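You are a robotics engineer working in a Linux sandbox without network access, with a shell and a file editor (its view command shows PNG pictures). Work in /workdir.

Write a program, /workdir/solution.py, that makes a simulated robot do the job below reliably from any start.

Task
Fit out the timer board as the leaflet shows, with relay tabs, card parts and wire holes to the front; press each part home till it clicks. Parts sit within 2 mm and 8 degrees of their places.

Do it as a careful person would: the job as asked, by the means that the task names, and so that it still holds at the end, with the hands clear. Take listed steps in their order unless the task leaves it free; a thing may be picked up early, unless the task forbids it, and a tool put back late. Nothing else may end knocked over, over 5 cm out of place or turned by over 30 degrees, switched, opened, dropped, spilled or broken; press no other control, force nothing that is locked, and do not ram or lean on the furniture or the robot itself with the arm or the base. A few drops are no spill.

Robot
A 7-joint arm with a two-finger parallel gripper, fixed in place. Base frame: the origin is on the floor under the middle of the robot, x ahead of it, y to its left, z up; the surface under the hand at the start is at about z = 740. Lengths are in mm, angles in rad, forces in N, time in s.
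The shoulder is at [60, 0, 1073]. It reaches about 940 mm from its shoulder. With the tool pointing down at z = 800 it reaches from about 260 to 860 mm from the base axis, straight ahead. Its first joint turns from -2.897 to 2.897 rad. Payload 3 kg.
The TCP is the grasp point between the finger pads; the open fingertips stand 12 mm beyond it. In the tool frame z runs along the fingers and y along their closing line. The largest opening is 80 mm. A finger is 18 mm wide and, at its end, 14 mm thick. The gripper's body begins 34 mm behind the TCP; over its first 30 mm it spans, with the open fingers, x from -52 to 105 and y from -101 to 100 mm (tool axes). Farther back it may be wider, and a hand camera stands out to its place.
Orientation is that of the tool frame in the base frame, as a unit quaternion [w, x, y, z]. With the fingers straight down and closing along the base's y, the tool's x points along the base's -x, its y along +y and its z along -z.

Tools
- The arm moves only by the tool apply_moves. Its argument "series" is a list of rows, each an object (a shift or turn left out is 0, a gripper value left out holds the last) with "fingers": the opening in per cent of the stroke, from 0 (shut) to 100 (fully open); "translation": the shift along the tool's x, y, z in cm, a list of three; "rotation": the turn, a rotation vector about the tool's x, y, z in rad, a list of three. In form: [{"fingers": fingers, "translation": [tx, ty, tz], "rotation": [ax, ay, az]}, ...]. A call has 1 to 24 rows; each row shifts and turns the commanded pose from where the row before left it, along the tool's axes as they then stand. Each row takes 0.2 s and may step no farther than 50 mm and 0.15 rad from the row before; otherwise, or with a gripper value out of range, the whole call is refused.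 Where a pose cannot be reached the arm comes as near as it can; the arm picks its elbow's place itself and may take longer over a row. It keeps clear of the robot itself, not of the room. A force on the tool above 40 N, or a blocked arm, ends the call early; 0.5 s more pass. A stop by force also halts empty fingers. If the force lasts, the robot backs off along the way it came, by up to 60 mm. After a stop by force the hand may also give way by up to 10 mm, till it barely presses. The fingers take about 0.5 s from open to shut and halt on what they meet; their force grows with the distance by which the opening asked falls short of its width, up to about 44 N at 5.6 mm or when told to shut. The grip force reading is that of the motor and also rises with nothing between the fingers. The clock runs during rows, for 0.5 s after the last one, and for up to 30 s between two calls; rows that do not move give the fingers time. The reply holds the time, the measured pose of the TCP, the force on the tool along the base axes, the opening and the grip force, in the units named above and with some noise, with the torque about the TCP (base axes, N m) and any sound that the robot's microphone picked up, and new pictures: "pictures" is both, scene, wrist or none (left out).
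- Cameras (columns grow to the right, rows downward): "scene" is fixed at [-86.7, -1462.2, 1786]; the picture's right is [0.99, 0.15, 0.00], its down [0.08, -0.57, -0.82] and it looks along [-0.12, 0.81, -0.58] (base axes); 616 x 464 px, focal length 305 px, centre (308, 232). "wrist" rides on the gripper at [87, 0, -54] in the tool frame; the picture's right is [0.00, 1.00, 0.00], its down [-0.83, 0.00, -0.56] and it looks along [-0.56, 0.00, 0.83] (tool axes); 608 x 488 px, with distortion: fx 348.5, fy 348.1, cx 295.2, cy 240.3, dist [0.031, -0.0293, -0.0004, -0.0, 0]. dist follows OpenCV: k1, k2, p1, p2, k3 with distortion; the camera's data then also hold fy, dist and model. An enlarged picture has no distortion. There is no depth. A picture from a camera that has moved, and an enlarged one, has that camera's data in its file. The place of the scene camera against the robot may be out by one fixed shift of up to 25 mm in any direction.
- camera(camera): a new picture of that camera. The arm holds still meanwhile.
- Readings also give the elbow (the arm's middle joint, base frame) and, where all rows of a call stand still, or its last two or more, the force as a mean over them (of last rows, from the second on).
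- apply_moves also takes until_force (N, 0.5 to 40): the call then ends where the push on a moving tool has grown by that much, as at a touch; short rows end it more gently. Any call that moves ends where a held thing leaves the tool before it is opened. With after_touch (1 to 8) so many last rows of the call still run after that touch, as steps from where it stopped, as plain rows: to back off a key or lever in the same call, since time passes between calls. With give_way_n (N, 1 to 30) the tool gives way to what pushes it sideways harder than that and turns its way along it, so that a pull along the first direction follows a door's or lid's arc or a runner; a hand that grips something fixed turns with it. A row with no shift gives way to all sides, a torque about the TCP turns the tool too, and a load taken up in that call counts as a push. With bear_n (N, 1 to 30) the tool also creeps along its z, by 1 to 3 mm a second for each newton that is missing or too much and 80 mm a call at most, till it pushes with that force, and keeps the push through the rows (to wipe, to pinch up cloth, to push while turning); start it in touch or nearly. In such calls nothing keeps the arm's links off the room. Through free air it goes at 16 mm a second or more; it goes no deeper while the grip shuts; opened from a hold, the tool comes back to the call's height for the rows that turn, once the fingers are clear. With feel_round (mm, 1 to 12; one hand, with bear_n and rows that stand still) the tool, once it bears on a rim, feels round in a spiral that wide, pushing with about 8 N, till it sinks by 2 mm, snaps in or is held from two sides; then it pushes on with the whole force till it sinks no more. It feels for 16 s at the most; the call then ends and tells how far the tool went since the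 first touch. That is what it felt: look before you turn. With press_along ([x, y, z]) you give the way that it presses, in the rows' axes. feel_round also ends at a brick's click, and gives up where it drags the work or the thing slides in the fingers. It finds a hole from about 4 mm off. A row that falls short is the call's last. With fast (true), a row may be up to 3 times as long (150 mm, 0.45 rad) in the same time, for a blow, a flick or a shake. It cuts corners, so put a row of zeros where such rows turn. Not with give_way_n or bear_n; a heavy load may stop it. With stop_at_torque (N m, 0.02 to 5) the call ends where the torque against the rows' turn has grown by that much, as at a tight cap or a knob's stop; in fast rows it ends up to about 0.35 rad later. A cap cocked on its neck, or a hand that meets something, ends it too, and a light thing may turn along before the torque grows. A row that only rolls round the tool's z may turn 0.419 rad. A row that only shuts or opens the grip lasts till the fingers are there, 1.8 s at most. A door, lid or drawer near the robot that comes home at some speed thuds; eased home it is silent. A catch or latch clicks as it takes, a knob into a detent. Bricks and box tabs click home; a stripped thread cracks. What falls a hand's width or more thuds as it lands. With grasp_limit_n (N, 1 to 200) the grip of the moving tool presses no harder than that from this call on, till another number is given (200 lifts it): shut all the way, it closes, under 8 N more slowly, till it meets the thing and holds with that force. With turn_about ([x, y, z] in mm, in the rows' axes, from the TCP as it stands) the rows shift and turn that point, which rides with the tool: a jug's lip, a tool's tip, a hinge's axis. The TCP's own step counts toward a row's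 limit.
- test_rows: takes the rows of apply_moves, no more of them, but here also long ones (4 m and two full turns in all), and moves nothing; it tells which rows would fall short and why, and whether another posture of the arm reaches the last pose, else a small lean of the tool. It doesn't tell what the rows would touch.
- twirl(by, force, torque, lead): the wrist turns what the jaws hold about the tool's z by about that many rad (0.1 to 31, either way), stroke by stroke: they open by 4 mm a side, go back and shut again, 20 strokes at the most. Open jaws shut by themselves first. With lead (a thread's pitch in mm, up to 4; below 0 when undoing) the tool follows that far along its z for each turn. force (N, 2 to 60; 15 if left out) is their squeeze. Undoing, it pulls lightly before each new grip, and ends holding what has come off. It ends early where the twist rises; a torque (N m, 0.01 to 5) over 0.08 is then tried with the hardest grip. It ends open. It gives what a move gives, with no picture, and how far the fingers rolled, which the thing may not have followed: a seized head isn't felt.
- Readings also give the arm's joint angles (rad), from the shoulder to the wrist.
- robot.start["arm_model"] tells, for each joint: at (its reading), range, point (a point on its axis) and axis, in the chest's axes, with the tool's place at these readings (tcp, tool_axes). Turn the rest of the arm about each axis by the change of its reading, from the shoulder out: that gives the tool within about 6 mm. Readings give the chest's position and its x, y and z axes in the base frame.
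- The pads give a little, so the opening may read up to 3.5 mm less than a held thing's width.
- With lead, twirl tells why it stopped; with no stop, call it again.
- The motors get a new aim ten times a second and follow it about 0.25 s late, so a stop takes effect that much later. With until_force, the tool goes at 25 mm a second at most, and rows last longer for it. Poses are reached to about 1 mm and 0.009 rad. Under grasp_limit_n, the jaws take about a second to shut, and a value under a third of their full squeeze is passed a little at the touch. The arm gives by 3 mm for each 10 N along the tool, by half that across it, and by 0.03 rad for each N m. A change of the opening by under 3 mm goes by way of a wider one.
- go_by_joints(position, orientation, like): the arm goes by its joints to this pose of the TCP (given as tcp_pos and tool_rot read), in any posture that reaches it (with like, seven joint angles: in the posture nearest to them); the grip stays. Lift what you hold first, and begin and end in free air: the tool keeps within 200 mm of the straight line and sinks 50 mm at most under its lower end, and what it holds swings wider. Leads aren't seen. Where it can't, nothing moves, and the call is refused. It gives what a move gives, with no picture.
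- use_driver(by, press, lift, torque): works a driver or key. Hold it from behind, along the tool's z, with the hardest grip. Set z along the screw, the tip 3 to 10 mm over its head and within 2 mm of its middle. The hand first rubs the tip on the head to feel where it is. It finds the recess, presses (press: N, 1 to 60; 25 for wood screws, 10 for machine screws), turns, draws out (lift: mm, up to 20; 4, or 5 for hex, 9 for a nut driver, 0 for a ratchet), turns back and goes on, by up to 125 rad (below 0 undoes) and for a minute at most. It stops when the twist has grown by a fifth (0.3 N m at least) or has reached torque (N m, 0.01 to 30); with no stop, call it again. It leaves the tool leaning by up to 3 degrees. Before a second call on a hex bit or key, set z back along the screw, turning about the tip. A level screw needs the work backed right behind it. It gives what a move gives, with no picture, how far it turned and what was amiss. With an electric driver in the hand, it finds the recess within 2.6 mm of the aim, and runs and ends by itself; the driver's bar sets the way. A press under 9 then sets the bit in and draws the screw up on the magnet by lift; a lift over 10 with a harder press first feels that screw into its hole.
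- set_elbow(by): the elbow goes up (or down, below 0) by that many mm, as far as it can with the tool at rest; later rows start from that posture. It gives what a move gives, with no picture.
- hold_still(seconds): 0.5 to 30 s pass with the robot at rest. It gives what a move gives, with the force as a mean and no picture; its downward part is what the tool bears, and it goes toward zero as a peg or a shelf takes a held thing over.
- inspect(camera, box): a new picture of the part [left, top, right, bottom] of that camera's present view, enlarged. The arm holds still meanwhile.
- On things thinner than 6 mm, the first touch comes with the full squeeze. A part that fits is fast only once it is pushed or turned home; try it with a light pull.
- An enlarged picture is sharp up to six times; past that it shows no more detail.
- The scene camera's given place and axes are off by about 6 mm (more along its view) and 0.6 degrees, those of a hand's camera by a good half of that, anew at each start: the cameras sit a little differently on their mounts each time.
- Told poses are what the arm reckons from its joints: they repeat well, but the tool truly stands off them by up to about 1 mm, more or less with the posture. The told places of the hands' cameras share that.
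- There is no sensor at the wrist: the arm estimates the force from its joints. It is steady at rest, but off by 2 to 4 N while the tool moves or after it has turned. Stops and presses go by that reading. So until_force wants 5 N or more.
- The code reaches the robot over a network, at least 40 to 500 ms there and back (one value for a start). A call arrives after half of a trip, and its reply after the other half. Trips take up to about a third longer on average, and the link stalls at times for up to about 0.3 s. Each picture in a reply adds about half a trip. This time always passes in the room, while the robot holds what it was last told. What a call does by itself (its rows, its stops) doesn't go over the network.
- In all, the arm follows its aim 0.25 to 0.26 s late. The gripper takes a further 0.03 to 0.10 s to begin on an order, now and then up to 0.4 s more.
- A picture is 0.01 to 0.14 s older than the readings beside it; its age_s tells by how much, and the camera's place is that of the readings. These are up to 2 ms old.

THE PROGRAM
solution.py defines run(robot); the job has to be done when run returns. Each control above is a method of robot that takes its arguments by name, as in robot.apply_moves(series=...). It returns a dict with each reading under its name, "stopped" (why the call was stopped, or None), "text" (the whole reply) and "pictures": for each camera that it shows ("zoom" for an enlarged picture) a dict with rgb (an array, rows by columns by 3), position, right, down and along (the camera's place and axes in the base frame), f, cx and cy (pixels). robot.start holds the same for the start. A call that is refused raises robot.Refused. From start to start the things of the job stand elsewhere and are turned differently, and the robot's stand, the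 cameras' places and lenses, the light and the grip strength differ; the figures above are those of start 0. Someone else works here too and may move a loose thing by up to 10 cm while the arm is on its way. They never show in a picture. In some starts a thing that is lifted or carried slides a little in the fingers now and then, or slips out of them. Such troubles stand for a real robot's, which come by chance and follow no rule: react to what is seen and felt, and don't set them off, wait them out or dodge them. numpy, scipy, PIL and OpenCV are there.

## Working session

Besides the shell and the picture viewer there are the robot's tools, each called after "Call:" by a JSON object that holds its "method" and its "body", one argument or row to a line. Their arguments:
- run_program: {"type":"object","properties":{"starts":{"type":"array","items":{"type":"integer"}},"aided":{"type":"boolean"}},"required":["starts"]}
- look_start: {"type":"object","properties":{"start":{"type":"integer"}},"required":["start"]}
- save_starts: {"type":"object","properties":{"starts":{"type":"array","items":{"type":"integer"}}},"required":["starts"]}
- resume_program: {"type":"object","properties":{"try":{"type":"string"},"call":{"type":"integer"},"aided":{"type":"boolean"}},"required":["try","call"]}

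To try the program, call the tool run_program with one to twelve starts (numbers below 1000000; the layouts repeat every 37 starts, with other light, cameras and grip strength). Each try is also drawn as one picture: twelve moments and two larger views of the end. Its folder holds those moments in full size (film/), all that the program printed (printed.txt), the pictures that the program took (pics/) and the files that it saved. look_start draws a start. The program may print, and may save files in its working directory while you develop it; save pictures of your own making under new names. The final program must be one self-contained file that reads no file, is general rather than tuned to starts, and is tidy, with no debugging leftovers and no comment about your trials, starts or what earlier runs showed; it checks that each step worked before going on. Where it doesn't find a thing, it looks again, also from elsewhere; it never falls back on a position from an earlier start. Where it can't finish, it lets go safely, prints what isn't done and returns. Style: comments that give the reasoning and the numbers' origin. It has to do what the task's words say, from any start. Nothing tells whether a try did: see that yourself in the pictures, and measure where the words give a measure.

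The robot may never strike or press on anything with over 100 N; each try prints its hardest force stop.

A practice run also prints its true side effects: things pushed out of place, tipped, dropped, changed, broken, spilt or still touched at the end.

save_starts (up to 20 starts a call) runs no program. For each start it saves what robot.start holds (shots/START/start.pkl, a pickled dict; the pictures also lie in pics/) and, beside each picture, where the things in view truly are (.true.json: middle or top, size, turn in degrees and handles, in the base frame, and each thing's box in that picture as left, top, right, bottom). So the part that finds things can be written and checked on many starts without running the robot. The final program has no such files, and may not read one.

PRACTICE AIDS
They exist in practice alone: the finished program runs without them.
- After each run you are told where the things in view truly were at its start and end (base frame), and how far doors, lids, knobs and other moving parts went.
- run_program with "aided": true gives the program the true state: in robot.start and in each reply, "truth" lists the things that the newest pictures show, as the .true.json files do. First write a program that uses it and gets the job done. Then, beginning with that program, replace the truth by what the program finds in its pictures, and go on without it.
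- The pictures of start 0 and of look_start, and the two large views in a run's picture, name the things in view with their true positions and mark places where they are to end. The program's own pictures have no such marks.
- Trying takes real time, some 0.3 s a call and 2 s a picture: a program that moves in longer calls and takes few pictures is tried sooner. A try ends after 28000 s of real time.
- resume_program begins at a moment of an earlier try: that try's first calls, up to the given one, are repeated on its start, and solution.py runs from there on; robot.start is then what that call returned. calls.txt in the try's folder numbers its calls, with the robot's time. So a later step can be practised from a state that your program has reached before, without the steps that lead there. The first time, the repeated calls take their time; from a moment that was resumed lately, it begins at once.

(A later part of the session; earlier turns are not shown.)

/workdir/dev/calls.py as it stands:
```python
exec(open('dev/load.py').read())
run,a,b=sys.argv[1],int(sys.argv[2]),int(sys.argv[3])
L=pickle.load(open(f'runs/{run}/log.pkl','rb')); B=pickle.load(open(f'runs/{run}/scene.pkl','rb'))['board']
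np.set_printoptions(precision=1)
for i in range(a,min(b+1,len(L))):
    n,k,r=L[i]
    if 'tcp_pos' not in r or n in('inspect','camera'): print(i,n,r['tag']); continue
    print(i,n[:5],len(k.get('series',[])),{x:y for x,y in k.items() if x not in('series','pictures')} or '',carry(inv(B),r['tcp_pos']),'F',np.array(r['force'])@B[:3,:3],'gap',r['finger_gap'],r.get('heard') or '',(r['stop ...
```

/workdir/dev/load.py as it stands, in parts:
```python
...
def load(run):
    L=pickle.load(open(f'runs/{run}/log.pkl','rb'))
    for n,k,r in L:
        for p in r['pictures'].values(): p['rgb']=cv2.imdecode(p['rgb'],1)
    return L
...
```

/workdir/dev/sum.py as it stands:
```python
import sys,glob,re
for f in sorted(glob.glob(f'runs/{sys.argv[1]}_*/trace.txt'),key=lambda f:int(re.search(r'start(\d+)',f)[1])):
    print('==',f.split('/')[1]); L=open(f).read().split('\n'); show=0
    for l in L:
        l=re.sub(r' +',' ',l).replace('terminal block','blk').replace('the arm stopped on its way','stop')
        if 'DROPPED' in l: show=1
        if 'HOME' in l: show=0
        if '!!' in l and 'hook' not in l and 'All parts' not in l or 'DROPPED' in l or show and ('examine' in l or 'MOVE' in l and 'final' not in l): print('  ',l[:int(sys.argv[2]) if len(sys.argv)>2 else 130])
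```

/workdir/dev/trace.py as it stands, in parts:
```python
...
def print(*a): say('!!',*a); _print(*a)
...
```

Call:
{"method": "run_program", "body": {
  "starts": [37,38,39,40,41,42,43,44,45,46,47,48],
  "aided": false
}}

```text
start 37: the program ran to its end; ended at 627 s after 365 calls; force stops 1, the hardest at 40 N; side effects: none; picture: runs/024_start37/film.png
truly, at the start (base frame, mm): finned heat sink middle [462.0, -124.0, 753.0], turned 29.0 degrees; orange push pin middle [561.0, 268.0, 751.0], turned -4.0 degrees; orange push pin middle [689.0, 45.0, 751.0], turned 135.0 degrees; red display card middle [600.0, 185.0, 770.0], turned -90.0 degrees; purple logic card middle [651.0, 185.0, 770.0], turned -90.0 degrees; cartridge fuse middle [657.0, -282.0, 756.0], turned -90.0 degrees; cartridge fuse middle [619.0, -282.0, 756.0], turned -90.0 degrees; blue relay middle [485.0, 142.0, 761.0], turned -124.0 degrees; yellow relay middle [440.0, -54.0, 761.0], turned -18.0 degrees; blue relay middle [487.0, 50.0, 761.0], turned -124.0 degrees; short terminal block middle [443.0, -219.0, 751.0], turned 95.0 degrees; medium terminal block middle [451.0, -266.0, 751.0], turned -112.0 degrees; long terminal block middle [659.0, -383.0, 751.0], turned 55.0 degrees
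truly, at the end (base frame, mm): finned heat sink middle [649.0, -119.0, 781.0], turned 90.0 degrees; orange push pin middle [649.0, -150.0, 773.0], turned 105.0 degrees; orange push pin middle [649.0, -90.0, 773.0], turned -152.0 degrees; red display card middle [659.0, 26.0, 785.0], turned -90.0 degrees; purple logic card middle [660.0, -42.0, 785.0], turned -90.0 degrees; cartridge fuse middle [557.0, -120.0, 769.0], turned 90.0 degrees; cartridge fuse middle [593.0, -120.0, 769.0], turned -90.0 degrees; blue relay middle [607.0, -38.0, 781.0], turned -90.0 degrees; yellow relay middle [607.0, 0.0, 781.0], turned -90.0 degrees; blue relay middle [607.0, 38.0, 781.0], turned -90.0 degrees; short terminal block middle [553.0, 40.0, 772.0], turned -89.0 degrees; medium terminal block middle [553.0, 4.0, 772.0], turned -90.0 degrees; long terminal block middle [553.0, -42.0, 772.0], turned -90.0 degrees; leaflet middle [830.0, -124.0, 873.0], turned -87.0 degrees; red trackball ball middle [530.0, -406.0, 764.0], turned 0.0 degrees
heat sink: it isn't where it was
All parts are fitted.

start 38: the program ran to its end; ended at 624 s after 386 calls; force stops 0; side effects: none; picture: runs/024_start38/film.png
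truly, at the start (base frame, mm): finned heat sink middle [530.0, 273.0, 753.0], turned -130.0 degrees; orange push pin middle [570.0, 451.0, 760.0], turned 73.0 degrees; red display card middle [364.0, 626.0, 770.0], turned -45.0 degrees; purple logic card middle [400.0, 662.0, 770.0], turned -45.0 degrees; cartridge fuse middle [735.0, 336.0, 756.0], turned -45.0 degrees; cartridge fuse middle [708.0, 309.0, 756.0], turned -45.0 degrees; blue relay middle [298.0, 491.0, 761.0], turned 68.0 degrees; yellow relay middle [378.0, 464.0, 761.0], turned -119.0 degrees; blue relay middle [503.0, 361.0, 761.0], turned -84.0 degrees; short terminal block middle [407.0, 352.0, 751.0], turned 35.0 degrees; medium terminal block middle [596.0, 309.0, 751.0], turned 95.0 degrees; long terminal block middle [691.0, 420.0, 751.0], turned -136.0 degrees; red trackball ball middle [699.0, 155.0, 764.0], turned 30.0 degrees; small white dish middle [699.0, 155.0, 750.0], turned 30.0 degrees
truly, at the end (base frame, mm): finned heat sink middle [615.0, 445.0, 781.0], turned 135.0 degrees; orange push pin middle [593.0, 466.0, 773.0], turned -17.0 degrees; orange push pin middle [636.0, 424.0, 773.0], turned 45.0 degrees; red display card middle [518.0, 555.0, 785.0], turned -45.0 degrees; purple logic card middle [567.0, 507.0, 785.0], turned -45.0 degrees; cartridge fuse middle [549.0, 380.0, 769.0], turned -45.0 degrees; cartridge fuse middle [575.0, 405.0, 769.0], turned 135.0 degrees; blue relay middle [527.0, 473.0, 781.0], turned -45.0 degrees; yellow relay middle [500.0, 500.0, 781.0], turned -45.0 degrees; blue relay middle [473.0, 527.0, 781.0], turned -45.0 degrees; short terminal block middle [433.0, 490.0, 772.0], turned -45.0 degrees; medium terminal block middle [459.0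, 465.0, 772.0], turned -45.0 degrees; long terminal block middle [491.0, 432.0, 772.0], turned -45.0 degrees; leaflet middle [695.0, 641.0, 873.0], turned -45.0 degrees; red trackball ball middle [699.0, 155.0, 764.0], turned 30.0 degrees; small white dish middle [699.0, 155.0, 750.0], turned 30.0 degrees
All parts are fitted.

start 39: the program ran to its end; ended at 712 s after 337 calls; force stops 0; side effects: none; picture: runs/024_start39/film.png
truly, at the start (base frame, mm): finned heat sink middle [490.0, 312.0, 753.0], turned -125.0 degrees; red display card middle [364.0, 626.0, 770.0], turned -45.0 degrees; purple logic card middle [400.0, 662.0, 770.0], turned -45.0 degrees; cartridge fuse middle [735.0, 336.0, 756.0], turned -45.0 degrees; cartridge fuse middle [708.0, 309.0, 756.0], turned -45.0 degrees; blue relay middle [326.0, 456.0, 761.0], turned -40.0 degrees; yellow relay middle [461.0, 367.0, 761.0], turned 3.0 degrees; blue relay middle [388.0, 387.0, 761.0], turned -37.0 degrees; short terminal block middle [622.0, 291.0, 756.0], turned -93.0 degrees; medium terminal block middle [596.0, 211.0, 751.0], turned -113.0 degrees; long terminal block middle [540.0, 279.0, 751.0], turned 117.0 degrees; red trackball ball middle [733.0, 167.0, 764.0], turned 59.0 degrees; small white dish middle [733.0, 167.0, 750.0], turned 59.0 degrees
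truly, at the end (base frame, mm): finned heat sink middle [614.0, 445.0, 781.0], turned -45.0 degrees; orange push pin middle [593.0, 466.0, 773.0], turned -30.0 degrees; orange push pin middle [636.0, 424.0, 773.0], turned -179.0 degrees; red display card middle [518.0, 555.0, 785.0], turned -45.0 degrees; purple logic card middle [567.0, 507.0, 785.0], turned -45.0 degrees; cartridge fuse middle [549.0, 380.0, 769.0], turned -45.0 degrees; cartridge fuse middle [575.0, 405.0, 769.0], turned -45.0 degrees; blue relay middle [473.0, 527.0, 781.0], turned -45.0 degrees; yellow relay middle [500.0, 500.0, 781.0], turned -45.0 degrees; blue relay middle [527.0, 473.0, 781.0], turned -45.0 degrees; short terminal block middle [433.0, 490.0, 772.0], turned -45.0 degrees; medium terminal block middle [459.0, 465.0, 772.0], turned -45.0 degrees; long terminal block middle [491.0, 432.0, 772.0], turned -45.0 degrees; leaflet middle [703.0, 633.0, 873.0], turned -45.0 degrees; small white dish middle [733.0, 167.0, 750.0], turned 59.0 degrees
All parts are fitted.

start 40: the program ran to its end; ended at 662 s after 377 calls; force stops 0; side effects: none; picture: runs/024_start40/film.png
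truly, at the start (base frame, mm): finned heat sink middle [472.0, 264.0, 753.0], turned -158.0 degrees; red display card middle [329.0, 591.0, 770.0], turned -45.0 degrees; purple logic card middle [365.0, 627.0, 770.0], turned -45.0 degrees; cartridge fuse middle [699.0, 301.0, 756.0], turned -45.0 degrees; cartridge fuse middle [672.0, 274.0, 756.0], turned -45.0 degrees; blue relay middle [315.0, 397.0, 761.0], turned -74.0 degrees; yellow relay middle [442.0, 359.0, 761.0], turned 35.0 degrees; blue relay middle [358.0, 497.0, 761.0], turned -61.0 degrees; short terminal block middle [627.0, 113.0, 751.0], turned -7.0 degrees; medium terminal block middle [668.0, 387.0, 751.0], turned 148.0 degrees; long terminal block middle [530.0, 160.0, 751.0], turned -77.0 degrees; red trackball ball middle [710.0, 125.0, 764.0], turned 46.0 degrees; small white dish middle [710.0, 125.0, 750.0], turned 46.0 degrees
truly, at the end (base frame, mm): finned heat sink middle [580.0, 410.0, 781.0], turned -45.0 degrees; orange push pin middle [558.0, 431.0, 773.0], turned -43.0 degrees; orange push pin middle [600.0, 388.0, 773.0], turned -27.0 degrees; red display card middle [483.0, 519.0, 785.0], turned -45.0 degrees; purple logic card middle [531.0, 472.0, 785.0], turned -45.0 degrees; cartridge fuse middle [514.0, 345.0, 769.0], turned -45.0 degrees; cartridge fuse middle [540.0, 370.0, 769.0], turned -45.0 degrees; blue relay middle [491.0, 438.0, 781.0], turned -45.0 degrees; yellow relay middle [465.0, 465.0, 781.0], turned -45.0 degrees; blue relay middle [438.0, 491.0, 781.0], turned -45.0 degrees; short terminal block middle [398.0, 455.0, 772.0], turned -45.0 degrees; medium terminal block middle [424.0, 429.0, 772.0], turned -45.0 degrees; long terminal block middle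 [456.0, 397.0, 772.0], turned -45.0 degrees; leaflet middle [671.0, 591.0, 873.0], turned -45.0 degrees
All parts are fitted.

start 41: the program ran to its end; ended at 701 s after 384 calls; force stops 0; side effects: none; picture: runs/024_start41/film.png
truly, at the start (base frame, mm): finned heat sink middle [835.0, 141.0, 753.0], turned 11.0 degrees; orange push pin middle [597.0, 276.0, 760.0], turned -129.0 degrees; red display card middle [364.0, 484.0, 770.0], turned -45.0 degrees; purple logic card middle [400.0, 521.0, 770.0], turned -45.0 degrees; cartridge fuse middle [735.0, 194.0, 756.0], turned -45.0 degrees; cartridge fuse middle [708.0, 168.0, 756.0], turned -45.0 degrees; yellow relay middle [508.0, 192.0, 761.0], turned 22.0 degrees; blue relay middle [432.0, 241.0, 761.0], turned -38.0 degrees; short terminal block middle [617.0, 391.0, 751.0], turned 117.0 degrees; medium terminal block middle [683.0, 259.0, 751.0], turned 114.0 degrees; long terminal block middle [641.0, -15.0, 751.0], turned 19.0 degrees; leaflet middle [681.0, 504.0, 873.0], turned -46.0 degrees
truly, at the end (base frame, mm): finned heat sink middle [614.0, 304.0, 781.0], turned -45.0 degrees; orange push pin middle [593.0, 325.0, 773.0], turned 180.0 degrees; orange push pin middle [636.0, 282.0, 773.0], turned -36.0 degrees; red display card middle [518.0, 413.0, 785.0], turned -45.0 degrees; purple logic card middle [567.0, 366.0, 785.0], turned -45.0 degrees; cartridge fuse middle [550.0, 238.0, 769.0], turned 135.0 degrees; cartridge fuse middle [575.0, 264.0, 769.0], turned -45.0 degrees; blue relay middle [527.0, 332.0, 781.0], turned -45.0 degrees; yellow relay middle [500.0, 359.0, 781.0], turned -45.0 degrees; blue relay middle [473.0, 385.0, 781.0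], turned -45.0 degrees; short terminal block middle [433.0, 349.0, 772.0], turned -44.0 degrees; medium terminal block middle [459.0, 323.0, 772.0], turned -45.0 degrees; long terminal block middle [491.0, 291.0, 772.0], turned -45.0 degrees; leaflet middle [681.0, 504.0, 873.0], turned -46.0 degrees; red trackball ball middle [726.0, 8.0, 764.0], turned 50.0 degrees
push pin: it didn't come up with the hand
All parts are fitted.

start 42: the program ran to its end; ended at 716 s after 417 calls; force stops 0; side effects: none; picture: runs/024_start42/film.png
truly, at the start (base frame, mm): finned heat sink middle [546.0, 282.0, 753.0], turned -14.0 degrees; red display card middle [400.0, 591.0, 770.0], turned -45.0 degrees; purple logic card middle [436.0, 627.0, 770.0], turned -45.0 degrees; cartridge fuse middle [770.0, 301.0, 756.0], turned -45.0 degrees; cartridge fuse middle [743.0, 274.0, 756.0], turned -45.0 degrees; blue relay middle [398.0, 412.0, 761.0], turned 36.0 degrees; yellow relay middle [500.0, 365.0, 761.0], turned 171.0 degrees; blue relay middle [455.0, 389.0, 761.0], turned -21.0 degrees; short terminal block middle [661.0, 138.0, 751.0], turned -83.0 degrees; medium terminal block middle [653.0, 211.0, 756.0], turned 150.0 degrees; long terminal block middle [853.0, 335.0, 751.0], turned -102.0 degrees; red trackball ball middle [763.0, 119.0, 764.0], turned 54.0 degrees; small white dish middle [763.0, 119.0, 750.0], turned 54.0 degrees
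truly, at the end (base frame, mm): finned heat sink middle [650.0, 410.0, 781.0], turned 135.0 degrees; orange push pin middle [671.0, 388.0, 773.0], turned -109.0 degrees; orange push pin middle [629.0, 431.0, 773.0], turned 100.0 degrees; red display card middle [554.0, 519.0, 785.0], turned -45.0 degrees; purple logic card middle [603.0, 473.0, 785.0], turned -45.0 degrees; cartridge fuse middle [585.0, 344.0, 769.0], turned -45.0 degrees; cartridge fuse middle [610.0, 370.0, 769.0], turned -45.0 degrees; blue relay middle [562.0, 438.0, 781.0], turned -45.0 degrees; yellow relay middle [535.0, 465.0, 781.0], turned -45.0 degrees; blue relay middle [509.0, 491.0, 781.0], turned -45.0 degrees; short terminal block middle [469.0, 455.0, 772.0], turned -45.0 degrees; medium terminal block middle [494.0, 429.0, 772.0], turned -45.0 degrees; long terminal block middle [527.0, 397.0, 772.0], turned -45.0 degrees; leaflet middle [691.0, 612.0, 873.0], turned -39.0 degrees
All parts are fitted.

start 43: the program ran to its end; ended at 648 s after 386 calls; force stops 0; side effects: none; picture: runs/024_start43/film.png
truly, at the start (base frame, mm): finned heat sink middle [583.0, 279.0, 753.0], turned -54.0 degrees; orange push pin middle [403.0, 461.0, 751.0], turned -139.0 degrees; orange push pin middle [598.0, 534.0, 760.0], turned 155.0 degrees; red display card middle [470.0, 591.0, 770.0], turned -45.0 degrees; purple logic card middle [507.0, 627.0, 770.0], turned -45.0 degrees; cartridge fuse middle [841.0, 301.0, 756.0], turned -45.0 degrees; cartridge fuse middle [814.0, 274.0, 756.0], turned -45.0 degrees; blue relay middle [464.0, 467.0, 761.0], turned -38.0 degrees; yellow relay middle [546.0, 391.0, 761.0], turned 71.0 degrees; blue relay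 middle [436.0, 426.0, 761.0], turned -111.0 degrees; short terminal block middle [494.0, 331.0, 751.0], turned -110.0 degrees; medium terminal block middle [632.0, 200.0, 751.0], turned -72.0 degrees; long terminal block middle [639.0, 556.0, 751.0], turned 151.0 degrees
truly, at the end (base frame, mm): finned heat sink middle [721.0, 410.0, 781.0], turned -45.0 degrees; orange push pin middle [742.0, 388.0, 773.0], turned -121.0 degrees; orange push pin middle [699.0, 431.0, 773.0], turned 64.0 degrees; red display card middle [624.0, 519.0, 785.0], turned -45.0 degrees; purple logic card middle [673.0, 472.0, 785.0], turned -45.0 degrees; cartridge fuse middle [656.0, 344.0, 769.0], turned -45.0 degrees; cartridge fuse middle [681.0, 370.0, 769.0], turned -45.0 degrees; blue relay middle [579.0, 491.0, 781.0], turned -45.0 degrees; yellow relay middle [606.0, 465.0, 781.0], turned -45.0 degrees; blue relay middle [633.0, 438.0, 781.0], turned -45.0 degrees; short terminal block middle [540.0, 455.0, 772.0], turned -45.0 degrees; medium terminal block middle [565.0, 429.0, 772.0], turned -45.0 degrees; long terminal block middle [598.0, 397.0, 772.0], turned -45.0 degrees; leaflet middle [853.0, 531.0, 873.0], turned -42.0 degrees
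All parts are fitted.

start 44: the program ran to its end; ended at 918 s after 487 calls; force stops 0; side effects: none; picture: runs/024_start44/film.png
truly, at the start (base frame, mm): finned heat sink middle [525.0, 26.0, 753.0], turned -146.0 degrees; orange push pin middle [745.0, 158.0, 751.0], turned -86.0 degrees; red display card middle [650.0, 385.0, 770.0], turned -90.0 degrees; purple logic card middle [701.0, 385.0, 770.0], turned -90.0 degrees; cartridge fuse middle [707.0, -82.0, 756.0], turned -90.0 degrees; cartridge fuse middle [669.0, -82.0, 756.0], turned -90.0 degrees; blue relay middle [509.0, 311.0, 761.0], turned 96.0 degrees; yellow relay middle [558.0, 117.0, 761.0], turned 115.0 degrees; blue relay middle [508.0, 186.0, 761.0], turned -84.0 degrees; short terminal block middle [498.0, 118.0, 751.0], turned 113.0 degrees; medium terminal block middle [637.0, -17.0, 751.0], turned -101.0 degrees; long terminal block middle [823.0, -134.0, 751.0], turned -156.0 degrees; red trackball ball middle [617.0, -199.0, 764.0], turned -15.0 degrees; small white dish middle [617.0, -199.0, 750.0], turned -15.0 degrees; teal t-shirt middle [579.0, -432.0, 784.0], its own corners (two of the hem, then the upper outer ends) [[485.0, -440.0, 743.0], [589.0, -414.0, 742.0], [499.0, -558.0, 752.0], [511.0, -373.0, 741.0]], the middle of its top edge [689.0, -464.0, 744.0], 12% lying open
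truly, at the end (base frame, mm): finned heat sink middle [699.0, 80.0, 781.0], turned -90.0 degrees; orange push pin middle [699.0, 50.0, 773.0], turned 104.0 degrees; orange push pin middle [699.0, 110.0, 773.0], turned -176.0 degrees; red display card middle [708.0, 226.0, 785.0], turned -90.0 degrees; purple logic card middle [710.0, 158.0, 785.0], turned -90.0 degrees; cartridge fuse middle [607.0, 81.0, 769.0], turned 90.0 degrees; cartridge fuse middle [643.0, 80.0, 769.0], turned 90.0 degrees; blue relay middle [657.0, 162.0, 781.0], turned -90.0 degrees; yellow relay middle [657.0, 200.0, 781.0], turned -90.0 degrees; blue relay middle [657.0, 238.0, 781.0], turned -90.0 degrees; short terminal block middle [603.0, 240.0, 772.0], turned -90.0 degrees; medium terminal block middle [603.0, 204.0, 772.0], turned -90.0 degrees; long terminal block middle [603.0, 158.0, 772.0], turned -90.0 degrees; leaflet middle [892.0, 149.0, 873.0], turned -89.0 degrees
medium terminal block: the arm stopped on its way (stopped in row 18: the held thing left the tool; the commanded pose is now the measured one)
All parts are fitted.

start 45: the program ran to its end; ended at 631 s after 369 calls; force stops 0; side effects: none; picture: runs/024_start45/film.png
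truly, at the start (base frame, mm): finned heat sink middle [527.0, -301.0, 753.0], turned 22.0 degrees; orange push pin middle [624.0, -96.0, 760.0], turned -114.0 degrees; orange push pin middle [536.0, -141.0, 751.0], turned -113.0 degrees; red display card middle [650.0, 85.0, 770.0], turned -90.0 degrees; purple logic card middle [701.0, 85.0, 770.0], turned -90.0 degrees; cartridge fuse middle [707.0, -382.0, 756.0], turned -90.0 degrees; cartridge fuse middle [669.0, -382.0, 756.0], turned -90.0 degrees; blue relay middle [523.0, 5.0, 761.0], turned 105.0 degrees; yellow relay middle [540.0, -182.0, 761.0], turned -41.0 degrees; blue relay middle [555.0, -45.0, 761.0], turned -5.0 degrees; short terminal block middle [778.0, -355.0, 751.0], turned -23.0 degrees; medium terminal block middle [759.0, -454.0, 751.0], turned 24.0 degrees; long terminal block middle [557.0, -401.0, 756.0], turned -166.0 degrees; red trackball ball middle [553.0, -503.0, 764.0], turned -11.0 degrees; small white dish middle [553.0, -503.0, 750.0], turned -11.0 degrees
truly, at the end (base frame, mm): finned heat sink middle [699.0, -220.0, 781.0], turned -90.0 degrees; orange push pin middle [699.0, -190.0, 773.0], turned 160.0 degrees; orange push pin middle [699.0, -250.0, 773.0], turned -118.0 degrees; red display card middle [709.0, -74.0, 785.0], turned -90.0 degrees; purple logic card middle [710.0, -142.0, 785.0], turned -90.0 degrees; cartridge fuse middle [607.0, -220.0, 769.0], turned -90.0 degrees; cartridge fuse middle [643.0, -220.0, 769.0], turned -90.0 degrees; blue relay middle [657.0, -138.0, 781.0], turned -90.0 degrees; yellow relay middle [657.0, -100.0, 781.0], turned -90.0 degrees; blue relay middle [657.0, -62.0, 781.0], turned -90.0 degrees; short terminal block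 middle [603.0, -60.0, 772.0], turned -90.0 degrees; medium terminal block middle [603.0, -96.0, 772.0], turned -90.0 degrees; long terminal block middle [603.0, -142.0, 772.0], turned -90.0 degrees; leaflet middle [877.0, -94.0, 873.0], turned -92.0 degrees; red trackball ball middle [553.0, -503.0, 764.0], turned -11.0 degrees
All parts are fitted.

start 46: the program ran to its end; ended at 808 s after 396 calls; force stops 0; side effects: none; picture: runs/024_start46/film.png
truly, at the start (base frame, mm): finned heat sink middle [679.0, 37.0, 753.0], turned 161.0 degrees; red display card middle [400.0, 520.0, 770.0], turned -45.0 degrees; purple logic card middle [436.0, 556.0, 770.0], turned -45.0 degrees; cartridge fuse middle [770.0, 230.0, 756.0], turned -45.0 degrees; cartridge fuse middle [743.0, 203.0, 756.0], turned -45.0 degrees; blue relay middle [313.0, 401.0, 761.0], turned 113.0 degrees; yellow relay middle [563.0, 205.0, 761.0], turned 70.0 degrees; blue relay middle [456.0, 325.0, 761.0], turned -143.0 degrees; medium terminal block middle [602.0, 120.0, 751.0], turned -36.0 degrees; long terminal block middle [851.0, 277.0, 751.0], turned 118.0 degrees
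truly, at the end (base frame, mm): finned heat sink middle [650.0, 339.0, 781.0], turned 135.0 degrees; orange push pin middle [671.0, 318.0, 773.0], turned 47.0 degrees; orange push pin middle [629.0, 360.0, 773.0], turned -90.0 degrees; red display card middle [553.0, 449.0, 785.0], turned -45.0 degrees; purple logic card middle [602.0, 401.0, 785.0], turned -45.0 degrees; cartridge fuse middle [585.0, 273.0, 769.0], turned -45.0 degrees; cartridge fuse middle [610.0, 299.0, 769.0], turned -45.0 degrees; blue relay middle [562.0, 367.0, 781.0], turned -45.0 degrees; yellow relay middle [535.0, 394.0, 781.0], turned -45.0 degrees; blue relay middle [508.0, 421.0, 781.0], turned -45.0 degrees; short terminal block middle [469.0, 384.0, 772.0], turned -45.0 degrees; medium terminal block middle [494.0, 358.0, 772.0], turned -45.0 degrees; long terminal block middle [527.0, 326.0, 772.0], turned -45.0 degrees; leaflet middle [665.0, 547.0, 873.0], turned -47.0 degrees
All parts are fitted.

start 47: the program ran to its end; ended at 936 s after 429 calls; force stops 2, the hardest at 40 N; side effects: none; picture: runs/024_start47/film.png
truly, at the start (base frame, mm): finned heat sink middle [470.0, 235.0, 753.0], turned -62.0 degrees; orange push pin middle [380.0, 490.0, 751.0], turned -82.0 degrees; red display card middle [329.0, 520.0, 770.0], turned -45.0 degrees; purple logic card middle [365.0, 556.0, 770.0], turned -45.0 degrees; cartridge fuse middle [699.0, 230.0, 756.0], turned -45.0 degrees; cartridge fuse middle [672.0, 203.0, 756.0], turned -45.0 degrees; blue relay middle [284.0, 372.0, 761.0], turned 138.0 degrees; yellow relay middle [412.0, 310.0, 761.0], turned 117.0 degrees; blue relay middle [354.0, 369.0, 761.0], turned 75.0 degrees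; short terminal block middle [531.0, 474.0, 751.0], turned -155.0 degrees; medium terminal block middle [579.0, 210.0, 751.0], turned 90.0 degrees; long terminal block middle [497.0, 161.0, 751.0], turned -105.0 degrees; leaflet middle [679.0, 515.0, 873.0], turned -43.0 degrees; red trackball ball middle [710.0, 77.0, 764.0], turned 69.0 degrees; small white dish middle [710.0, 77.0, 750.0], turned 69.0 degrees
truly, at the end (base frame, mm): finned heat sink middle [579.0, 339.0, 781.0], turned -45.0 degrees; orange push pin middle [558.0, 360.0, 773.0], turned -15.0 degrees; orange push pin middle [600.0, 318.0, 773.0], turned -59.0 degrees; red display card middle [483.0, 449.0, 785.0], turned -45.0 degrees; purple logic card middle [532.0, 401.0, 785.0], turned -45.0 degrees; cartridge fuse middle [514.0, 273.0, 769.0], turned 135.0 degrees; cartridge fuse middle [540.0, 299.0, 769.0], turned -45.0 degrees; blue relay middle [492.0, 367.0, 781.0], turned -45.0 degrees; yellow relay middle [465.0, 394.0, 781.0], turned -44.0 degrees; blue relay middle [438.0, 421.0, 781.0], turned -45.0 degrees; short terminal block middle [398.0, 384.0, 772.0], turned -45.0 degrees; medium terminal block middle [424.0, 359.0, 772.0], turned -45.0 degrees; long terminal block middle [456.0, 326.0, 772.0], turned -45.0 degrees; leaflet middle [679.0, 515.0, 873.0], turned -43.0 degrees; red trackball ball middle [710.0, 77.0, 764.0], turned 69.0 degrees
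push pin: it isn't where it was
push pin: it didn't come up with the hand
All parts are fitted.

start 48: the program ran to its end; ended at 598 s after 346 calls; force stops 0; side effects: none; picture: runs/024_start48/film.png
truly, at the start (base frame, mm): finned heat sink middle [516.0, 382.0, 753.0], turned -11.0 degrees; orange push pin middle [335.0, 486.0, 751.0], turned -58.0 degrees; orange push pin middle [251.0, 717.0, 751.0], turned 106.0 degrees; red display card middle [364.0, 697.0, 770.0], turned -45.0 degrees; purple logic card middle [400.0, 733.0, 770.0], turned -45.0 degrees; cartridge fuse middle [735.0, 407.0, 756.0], turned -45.0 degrees; cartridge fuse middle [708.0, 380.0, 756.0], turned -45.0 degrees; blue relay middle [297.0, 547.0, 761.0], turned -76.0 degrees; yellow relay middle [453.0, 461.0, 761.0], turned 43.0 degrees; blue relay middle [416.0, 498.0, 761.0], turned -47.0 degrees; short terminal block middle [376.0, 451.0, 751.0], turned 13.0 degrees; medium terminal block middle [559.0, 297.0, 751.0], turned -45.0 degrees; long terminal block middle [600.0, 268.0, 751.0], turned -70.0 degrees
truly, at the end (base frame, mm): finned heat sink middle [615.0, 515.0, 781.0], turned 136.0 degrees; orange push pin middle [593.0, 537.0, 773.0], turned -178.0 degrees; orange push pin middle [636.0, 494.0, 773.0], turned -167.0 degrees; red display card middle [518.0, 625.0, 785.0], turned -45.0 degrees; purple logic card middle [567.0, 578.0, 785.0], turned -45.0 degrees; cartridge fuse middle [550.0, 450.0, 769.0], turned 135.0 degrees; cartridge fuse middle [575.0, 476.0, 769.0], turned -45.0 degrees; blue relay middle [527.0, 544.0, 781.0], turned -46.0 degrees; yellow relay middle [500.0, 571.0, 781.0], turned -45.0 degrees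; blue relay middle [473.0, 598.0, 781.0], turned -44.0 degrees; short terminal block middle [433.0, 561.0, 772.0], turned -45.0 degrees; medium terminal block middle [459.0, 535.0, 772.0], turned -45.0 degrees; long terminal block middle [491.0, 503.0, 772.0], turned -45.0 degrees; leaflet middle [709.0, 670.0, 873.0], turned -46.0 degrees; red trackball ball middle [760.0, 268.0, 764.0], turned 30.0 degrees
All parts are fitted.
```

```bash
cd /workdir && ./py dev/sum.py 024 160; ./py - <<'E'
import pickle,glob
for f in sorted(glob.glob('runs/024_*/log.pkl')):
    L=pickle.load(open(f,'rb'))
    for i,(n,k,r) in enumerate(L):
        s=r.get('stopped') or ''
        if s and 'as much as was asked' not in s: print(f[5:16],i,r['tag'],{a:b for a,b in k.items() if a not in('series','pictures')},r['force'],s[:150])
E
```

```text
== 024_start37
   [82] !! heat sink: it isn't where it was
== 024_start38
== 024_start39
== 024_start40
== 024_start41
   [135] !! push pin: it didn't come up with the hand
== 024_start42
== 024_start43
== 024_start44
   [357] !! medium blk: stop (stopped in row 18: the held thing left the tool; the commanded pose is now the measured one)
== 024_start45
== 024_start46
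== 024_start47
   [119] !! push pin: it isn't where it was
   [165] !! push pin: it didn't come up with the hand
== 024_start48
024_start37 225 press {'until_force': 21} [0.9, 1.0, 0.2] stopped in row 20: the force on the tool passed its limit at 40 N (the readings are from after the stop); the commanded pose is now the measured one
024_start43 340 press {'until_force': 21} [-0.1, -0.1, 0.2] stopped in row 3: the held thing left the tool; the commanded pose is now the measured one
024_start44 357 press {} [3.3, 0.7, 1.0] stopped in row 18: the held thing left the tool; the commanded pose is now the measured one
024_start47 158 pick push pin {} [0.1, 0.2, 1.1] stopped in row 1: the force on the tool passed its limit at 40 N (the readings are from after the stop); the commanded pose is now the measured one
024_start47 291 press {} [-0.1, -0.7, -0.2] stopped in row 1: the force on the tool passed its limit at 40 N (the readings are from after the stop); the commanded pose is now the measured one
```

```bash
cd /workdir && ./py dev/calls.py 024_start37 221 229; echo; ./py dev/calls.py 024_start43 336 346; grep -n "^\[34[0-9]\]" runs/024_start43/trace.txt | cut -c1-150; echo; ./py dev/calls.py 024_start47 140 163; echo;  ./py dev/calls.py 024_start47 285 294; grep "^\[29[0-9]\]" runs/024_start47/trace.txt | cut -c1-150; echo; ./py dev/calls.py 024_start41 112 133
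```

```text
221 apply 1  [ 71.1 -49.6  47. ] F [ 0.2 -5.4 -2.4] gap 9.6  
222 apply 1  [ 71.2 -49.8  46.8] F [ 1.3 -6.5 -2.5] gap 9.6  
223 apply 1  [ 71.4 -51.1  47. ] F [ 1.1 -6.  -2.5] gap 9.6  
224 apply 1  [ 71.4 -51.1  46.9] F [ 1.2 -6.1 -2.4] gap 9.6  
225 apply 21 {'until_force': 21} [ 71.  -50.5  32.5] F [-1.   0.9  0.2] gap 9.2 snap stopped in row 20: the force on the tool passed its limit at 40 N (the
226 apply 2  [ 71.  -50.5  32.5] F [-0.7  0.3 -0.1] gap 9.2  
227 apply 1  [ 71.  -50.6  32.5] F [ 0.   0.1 -0.7] gap 16.0  
228 apply 4  [ 71.4 -50.4  61.9] F [ 0.2  1.1 -1.6] gap 16.0  
229 apply 24  [ -98.1 -120.5   66.4] F [-1.7  5.6  2.3] gap 34.0  

336 apply 1  [-90.1 -54.   56.1] F [-0.4 -1.7  1.3] gap 12.2  
337 apply 1  [-91.1 -54.2  57.5] F [-0.7 -1.4  0.5] gap 12.2  
338 apply 1  [-90.5 -53.   56.7] F [-1.2 -1.1  0.1] gap 12.2  
339 apply 1  [-90.7 -54.   56.8] F [-1.2 -0.5 -0.2] gap 12.6  
340 apply 21 {'until_force': 21} [-90.8 -54.   56.3] F [ 0.  -0.1  0.2] gap 0.0 snap stopped in row 3: the held thing left the tool; the commanded pose is 
341 apply 2  [-90.9 -54.   56.5] F [ 0.5 -0.2  0.2] gap 0.0  
342 apply 1  [-90.9 -54.   56.5] F [ 0.7 -0.3  0.1] gap 18.9  
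343 apply 4  [-90.9 -54.2  86.4] F [ 1.  -1.1 -1.2] gap 18.9  
344 apply 24  [ 104.3 -144.7   71.7] F [ 0.  -0.3 -0.5] gap 18.9  
345 apply 9  [ 155.  -168.2   54.5] F [ 1.9 -1.6  0.1] gap 18.9  
346 inspect pick medium terminal block
65:[343]   HOME board 0.77 [-0.5  0.4  0.3] pushes 1 dz 12.9 snap
66:[343] MOVE medium terminal block own 0.1 final w 13 [ 0.   0.  23.5] pick h -27 lean 0 put h 0 lean 0 cpu 0

140 camera press
141 apply 1  [39.6 41.  60.8] F [ 3.3  2.1 -6.8] gap 11.9  
142 apply 21 {'until_force': 21} [40.2 41.6 44.4] F [-1.1 -0.6  1.9] gap 12.1 snap stopped in row 21: the force on the tool changed by as much as was ask
143 apply 2  [40.2 41.6 44.4] F [-0.8 -0.6  0.7] gap 12.1  
144 apply 1  [40.2 41.6 44.4] F [-0.6 -0.3  0.2] gap 19.0  
145 apply 4  [39.9 41.2 74.2] F [ 0.6 -0.9 -0.3] gap 19.0  
146 apply 24  [-115.4   57.    98. ] F [-2.6 -2.5  4.7] gap 29.1  
147 apply 8  [-143.5   60.2   45.5] F [-3.7 -1.6  6.6] gap 29.1  
148 inspect pick push pin
149 apply 1  [-141.6   61.2   36.9] F [-3.1 -2.1  6.1] gap 29.1  
150 apply 1  [-141.5   60.6   34.7] F [-2.9 -2.6  6.4] gap 29.1  
151 apply 1  [-141.6   60.7   36. ] F [-3.  -2.8  6.8] gap 29.1  
152 apply 1  [-141.6   60.7   36. ] F [-2.9 -2.9  6.9] gap 29.1  
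153 apply 8 {'until_force': 8} [-141.7   61.2   17.9] F [-0.1 -1.2  5.4] gap 29.2  
154 apply 1  [-141.6   61.2   18.1] F [ 0.4 -1.7  9.2] gap 29.2  
155 apply 1  [-141.6   61.3   18. ] F [ 0.6 -2.2 12.7] gap 29.6  
156 apply 1  [-141.6   61.4   18. ] F [ 0.3 -2.8 15.1] gap 29.8  
157 apply 1  [-141.6   61.3   18. ] F [ 0.5 -2.1 16.4] gap 29.4  
158 apply 1  [-141.8   61.8   17.9] F [-0.1  0.2  1.1] gap 7.8  stopped in row 1: the force on the tool passed its limit at 40 N (the 
159 apply 6 {'until_force': 25} [-142.    61.5   37.1] F [-0.8  0.3 -0.7] gap 0.0  
160 apply 1  [-142.    61.7   37.2] F [-0.8  0.1 -0.4] gap 29.1  
161 apply 4  [-142.5   61.7   67.4] F [ 0.1 -1.6 -1.2] gap 29.1  
162 apply 5  [-124.9   59.2  129.7] F [-0.3 -0.7 -0.1] gap 29.1  
163 inspect examine push pin

285 camera press
286 apply 1  [ 70.6 -14.4  47.4] F [-0.3 -1.1 -0.1] gap 9.4  
287 apply 1  [ 69.7 -15.3  47.4] F [-0.6  0.4 -0.1] gap 9.4  
288 apply 1  [ 69.9 -14.8  47.3] F [-0.6  0.1  0.5] gap 9.4  
289 apply 21 {'until_force': 21} [ 70.9 -14.7  32.7] F [-0.6 -0.6  2.5] gap 9.2 snap stopped in row 20: the force on the tool changed by as much as was ask
290 apply 2  [ 70.9 -14.7  32.7] F [ 1.8 -1.7  2.5] gap 9.2  
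291 apply 1  [ 70.2 -14.4  32.9] F [ 0.4 -0.6 -0.2] gap 16.2  stopped in row 1: the force on the tool passed its limit at 40 N (the 
292 apply 4  [ 69.8 -14.1  62.2] F [ 1.1 -0.8 -0.1] gap 16.2  
293 apply 10  [233.4  49.3  52. ] F [ 0.5 -0.9  0.3] gap 16.2  
294 inspect pick fuse
[292]   HOME board 0.81 [-0.3  0.1  0.2] pushes 1 dz -0.9 snap
[292] MOVE fuse own 0.0 final w 9.8 [ 0.   0.  11.2] pick h 180 lean 0 put h 0 lean 0 cpu 0
[299]   picked share 0.96 [ 0.2 -0.   0.2] gap 9.4 q [ 0.6  0.8 -0.3  1.6  0.3  0.7 -2.2]

112 apply 1  [39.  42.3 60.4] F [-0.6  1.3  0.5] gap 11.6  
113 apply 21 {'until_force': 21} [38.8 42.6 47.6] F [ 1.5 -0.2  1.4] gap 11.6 snap stopped in row 20: the force on the tool changed by as much as was ask
114 apply 2  [38.8 42.6 47.6] F [ 1.3 -0.5  0.6] gap 11.6  
115 apply 1  [38.8 42.6 47.6] F [ 1.7 -0.8  0.4] gap 18.6  
116 apply 4  [38.9 42.2 76.9] F [ 0.9 -0.6 -1.2] gap 18.6  
117 apply 18  [74.4  4.6 67.1] F [ 3.  -2.3  2.6] gap 18.6  
118 inspect pick push pin
119 apply 1  [73.9  4.9 57. ] F [ 3.1 -0.6  1. ] gap 18.6  
120 apply 1  [73.6  5.1 57.2] F [ 4.2 -0.3  1. ] gap 18.6  
121 apply 1  [74.6  4.6 57.2] F [ 3.5 -0.8  2.6] gap 18.6  
122 apply 1  [74.7  5.9 58.4] F [3.8 0.1 2.5] gap 18.6  
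123 apply 8 {'until_force': 8} [74.7  5.3 38. ] F [-1.6 -0.8  0.5] gap 18.6  
124 apply 1  [74.7  5.3 38.1] F [-2.  -0.4  0.3] gap 18.6  
125 apply 1  [75.7  4.9 36.9] F [-0.1  0.8  0.2] gap 18.6  
126 apply 1  [75.7  5.  37.1] F [-0.6  0.9  0.4] gap 18.6  
127 apply 1  [74.7  5.5 38.2] F [-0.2  1.6  1.1] gap 18.6  
128 apply 1  [74.8  5.6 38.3] F [0.2 1.8 1.4] gap 11.1  
129 apply 6 {'until_force': 25} [74.4  4.6 39.1] F [-1.1 -3.  -1.1] gap 11.3  stopped in row 5: the force on the tool changed by as much as was aske
130 apply 1  [74.8  4.9 39.6] F [-0.6 -1.  -0.5] gap 19.4  
131 apply 4  [74.   4.9 69.5] F [ 0.  -1.8 -1.2] gap 19.4  
132 apply 7  [ 74.6  -9.3 153.4] F [ 0.4 -2.6 -0.4] gap 19.4  
133 inspect examine push pin
```

```bash
cd /workdir && T=550 ./py - <<'E'
import pickle,glob,collections
C=collections.Counter()
for f in sorted(glob.glob('runs/0[12]*/log.pkl')):
    try: L=pickle.load(open(f,'rb'))
    except Exception as e: continue
    for i,(n,k,r) in enumerate(L):
        h=str(r.get('heard') or '')
        if h: C[h]+=1
        s=r.get('stopped') or ''
        if h and (k.get('until_force') not in(21,30,36) or 'left' in s) and int(f[5:8])>=12 and 'snap' in h: print(f[5:-8],i,n,r['tag'],{a:b for a,b in k.items() if a not in('series','pictures')},r.get('finger_gap'),h,s[:50])
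print(C)
E
grep "^\[1[1-6][0-9]\]" runs/024_start47/trace.txt | cut -c1-170; cat dev/drop.py
```

```text
018_start26 339 apply_moves press {} 12.2 snap 
024_start43 340 apply_moves press {'until_force': 21} 0.0 snap stopped in row 3: the held thing left the tool; th
Counter({'snap': 1010, 'thud': 4})
[113]   HOME board 0.85 [ 0.1 -0.5  0.3] pushes 1 dz 0.8 
[113] MOVE push pin own 0.4 final w 13 [ 0.   0.  26.5] pick h -143 lean 1 put h 0 lean 0 cpu 0
[119] examine orange [] NOTHING at [-178.1    8.3   12. ]
[119] !! push pin: it isn't where it was
[128] examine orange [0.86] push pin [-150.5   50.1    7.6] yaw 63 tilt 91
[128] MOVE push pin own 0.4 final w 13 [ 0.   0.  26.5] pick h 180 lean 1 put h 0 lean 0 cpu 6
[136]   picked share 0.83 [ 0.4 -0.  -0.1] gap 11.9 q [ 1.2  0.5  0.1  2.3 -0.1  0.4 -1. ]
[139]   in hand [0.76, 0.62, 0.39, 0.76] [ 0.1 -0.1 -0.1] [-0.  -0.7  0. ]
[145]   HOME board 0.75 [-0.1 -0.1  0.2] pushes 1 dz -2.9 snap
[145] MOVE push pin own 2.3 ROUGH to [-324.8 -110.2    7. ] yaw 153 tilt 91 w 23 [ 7.9  1.8 13.4] pick h -180 lean 0 put h -90 lean 0 cpu 3
[165] examine orange [0.8] push pin [-157.8   59.4    6.5] yaw 109 tilt 91
[165] !! push pin: it didn't come up with the hand
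[165] MOVE push pin own 3.4 ROUGH to [-324.1 -101.2    6.8] yaw -161 tilt 91 w 17 [10.   2.5 20. ] pick h 75 lean 0 put h 165 lean 0 cpu 3
# stress hook: lets some parts fall on the way
import os as _os
_rng=np.random.default_rng(int.from_bytes(_os.urandom(4),'little'))
_todrop=[SINK,[BLUE_RELAY,YELLOW_RELAY][_rng.integers(2)],BLOCKS[_rng.integers(3)],PIN]
_todrop=[k for k in _todrop if _rng.random()<.6] or [SINK]
_follow=Arm.follow
def _follow2(s,path,opening=None,rest=0,picture=False,**o):
    sc=_S[0]
    if sc and sc.held and sc.held.kind in _todrop and len(path)>9 and not o and norm((path[-1]-path[0])[:2,3])>40:
        _todrop.remove(sc.held.kind); k=int(_rng.uniform(.15,.9)*len(path)); r=_follow(s,path[:k])
        if r: return r
        _follow(s,path[k:k+1],opening=s.gap+10); _follow(s,[],opening=0,rest=3); say('DROPPED',sc.held.kind.name,_b(s.tool[:3,3]))
        s.aim=s.tool; return 'dropped by the hook'
    return _follow(s,path,opening,rest,picture,**o)
Arm.follow=_follow2
```

```bash
cd /workdir && ./py dev/calls.py 018_start26 330 345; grep "^\[3[2-5][0-9]\]" runs/018_start26/trace.txt | cut -c1-170; grep -h "no click\|HOME" runs/0{17,18,19,20,21,22,23,24}*/trace.txt | grep -B0 -A1 "no click" | cut -c1-120 | head -40; grep -l "left the tool" runs/0{12,13,14,15,16,17,18,19,20,21,22,23,24}*/trace.txt | wc -l; grep -n "no click" -B12 runs/023_start31/trace.txt | cut -c1-170
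```

```text
330 apply 24  [-53.2 -54.7  65.7] F [-2.7 -1.1  2.4] gap 12.2  
331 inspect hand medium terminal block
332 camera press
333 apply 1  [-54.6 -54.1  56.5] F [-3.3 -2.3  1.8] gap 12.2  
334 apply 1  [-54.6 -54.5  56.4] F [-2.4 -2.1  2.4] gap 12.2  
335 apply 1  [-54.6 -54.5  56.4] F [-2.8 -1.6  1.8] gap 12.2  
336 apply 1  [-53.7 -55.4  56.3] F [-3.4 -3.1  2.7] gap 12.2  
337 apply 21 {'until_force': 21} [-54.5 -54.3  43.5] F [ 2.   1.6 -0.8] gap 12.2  stopped in row 21: the force on the tool changed by as much as was ask
338 apply 19 {'until_force': 30} [-54.6 -54.2  43.3] F [-0.4 -1.8  1.5] gap 12.2  stopped in row 12: the force on the tool changed by as much as was ask
339 apply 2  [-54.4 -54.5  43.4] F [ 0.6  1.4 -0.4] gap 12.2 snap 
340 apply 1  [-54.5 -54.9  43.3] F [ 0.1 -1.5  0.5] gap 19.3  
341 apply 4  [-54.1 -55.2  73.4] F [-0.3 -2.1  0.5] gap 19.3  
342 apply 18  [ 218.9 -142.3   53.3] F [ 2.4  1.3 -0.6] gap 19.3  
343 inspect pick long terminal block
344 apply 1  [ 217.5 -141.5   44.2] F [2.3 1.8 0.3] gap 19.3  
345 apply 1  [ 218.8 -141.6   43.5] F [ 2.7 -0.6  0.1] gap 19.3  
[320]   HOME board 0.78 [-0.1 -0.2  0.2] pushes 1 dz 0.3 snap
[320] MOVE medium terminal block own 0.1 final w 13 [ 0.   0.  23.5] pick h 124 lean 0 put h 0 lean 0 cpu 0
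[329]   picked share 0.74 [-0.5  0.  -0.2] gap 12.2 q [ 0.9  0.4 -0.1  2.4  0.1  0.3 -0.7]
[331]   in hand [0.49, 0.51, 0.29, 0.39] [-0.3  0.2 -0. ] [-0.  -0.5  0. ]
[341]   HOME board 0.71 [0.2 0.2 0.2] pushes 2 dz -0.3 snap
[341] MOVE long terminal block own 0.1 final w 13 [ 0.   0.  23.5] pick h 99 lean 1 put h -180 lean 0 cpu 0
[353]   picked share 0.85 [0.3 0.6 0. ] gap 12.2 q [ 0.6  0.5 -0.2  2.3  0.2  0.4 -0.7]
[355]   in hand [0.54, 0.52, 0.38, 0.39] [0.2 0.2 0. ] [-0.  -0.1  0. ]
[402] !! short terminal block: no click, 0.2 mm short
[413]   HOME board 0.68 [ 0.3 -0.1  0.4] pushes 2 dz 0.3 snap
--
[91] !! heat sink: no click, 2.7 mm short
[101]   HOME board 0.85 [-0.3 -0.3 -0.1] pushes 1 dz 0.2 
--
[327] !! medium terminal block: no click, -0.1 mm short
[339]   HOME board 0.87 [ 0.   0.  -0.1] pushes 1 dz 0.0 snap
--
[511] !! short terminal block: no click, 4.8 mm short
[522] !! short terminal block: no click, 4.2 mm short
[583] !! short terminal block: no click, 4.1 mm short
[592] !! short terminal block: no click, 5.2 mm short
[627]   HOME board 0.86 [-0.3  0.2 -0.4] pushes 1 dz -0.5 snap
--
[314] !! fuse: no click, 12.6 mm short
[324] !! fuse: no click, 12.8 mm short
[355] !! fuse: no click, 13.0 mm short
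[364] !! fuse: no click, 13.6 mm short
[407] !! fuse: no click, 13.2 mm short
[417] !! fuse: no click, 13.4 mm short
[448] !! fuse: no click, 13.2 mm short
[457] !! fuse: no click, 13.2 mm short
[515] !! fuse: no click, 13.9 mm short
[523] !! fuse: no click, 13.3 mm short
[556] !! fuse: no click, 9.0 mm short
[614] !! fuse: no click, 9.4 mm short
[624] !! fuse: no click, 7.5 mm short
[662]   HOME board 0.73 [0.3 0.1 0.1] pushes 1 dz 1.0 snap
--
[378] !! fuse: no click, 16.6 mm short
[387]   HOME board 0.56 [-0.1  0.1  0.3] pushes 1 dz 1.8 snap
--
[516] !! blue relay: no click, 8.2 mm short
[523] !! blue relay: no click, 9.6 mm short
[588] !! blue relay: no click, 9.0 mm short
[598] !! blue relay: no click, 10.4 mm short
[635] !! blue relay: no click, 8.7 mm short
[642] !! blue relay: no click, 9.0 mm short
[767]   HOME board 0.71 [-0.  -0.4  0.3] pushes 1 dz 0.5 snap
15
80-[414]   in hand [0.51, 0.52, 0.32, 0.31] [-0.1 -0.  -0.2] [ 0.  -0.2 -0. ]
81-[422]   HOME board 0.87 [ 0.1  0.2 -0. ] pushes 1 dz 0.4 snap
82-[422] MOVE long terminal block own 0.1 final w 13 [ 0.   0.  23.5] pick h 170 lean 0 put h -180 lean 0 cpu 0
83-[431]   picked share 0.86 [-0.2  0.6  0.1] gap 12.3 q [ 0.5  0.4 -0.1  2.4  0.1  0.3 -1.8]
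84-[434] DROPPED long terminal block [ -8.1 -54.3  77.5]
85-[434] !! long terminal block: the arm stopped on its way (dropped by the hook)
86-[447] examine lime [0.0, 0.07] NOTHING at [-48.6  39.2  22. ]
87-[456] examine lime [0.05, 0.66] long terminal block [ -7.7 -53.8  21.3] yaw -0 tilt 0
88-[465] examine lime [0.0, 0.03, 0.0] NOTHING at [-48.5  37.6  22. ]
89-[465] MOVE long terminal block own 0.4 final w 13 [ 0.  0. 25.] pick h -0 lean 0 put h 0 lean 0 cpu 12
90-[474]   picked share 0.73 [-0.1 -0.   0.1] gap 12.3 q [ 1.2  0.5 -0.4  2.2  0.4  0.5  1.3]
91-[476]   in hand [0.6, 0.6, 0.36, 0.36] [-0.4  0.   0. ] [-0.  0. -0.]
92:[484] !! long terminal block: no click, -0.6 mm shortgrep: runs/021*/trace.txt: No such file or directory
grep: runs/022*/trace.txt: No such file or directory
grep: runs/013*/trace.txt: No such file or directory
grep: runs/014*/trace.txt: No such file or directory
grep: runs/015*/trace.txt: No such file or directory
grep: runs/021*/trace.txt: No such file or directory
grep: runs/022*/trace.txt: No such file or directory
```

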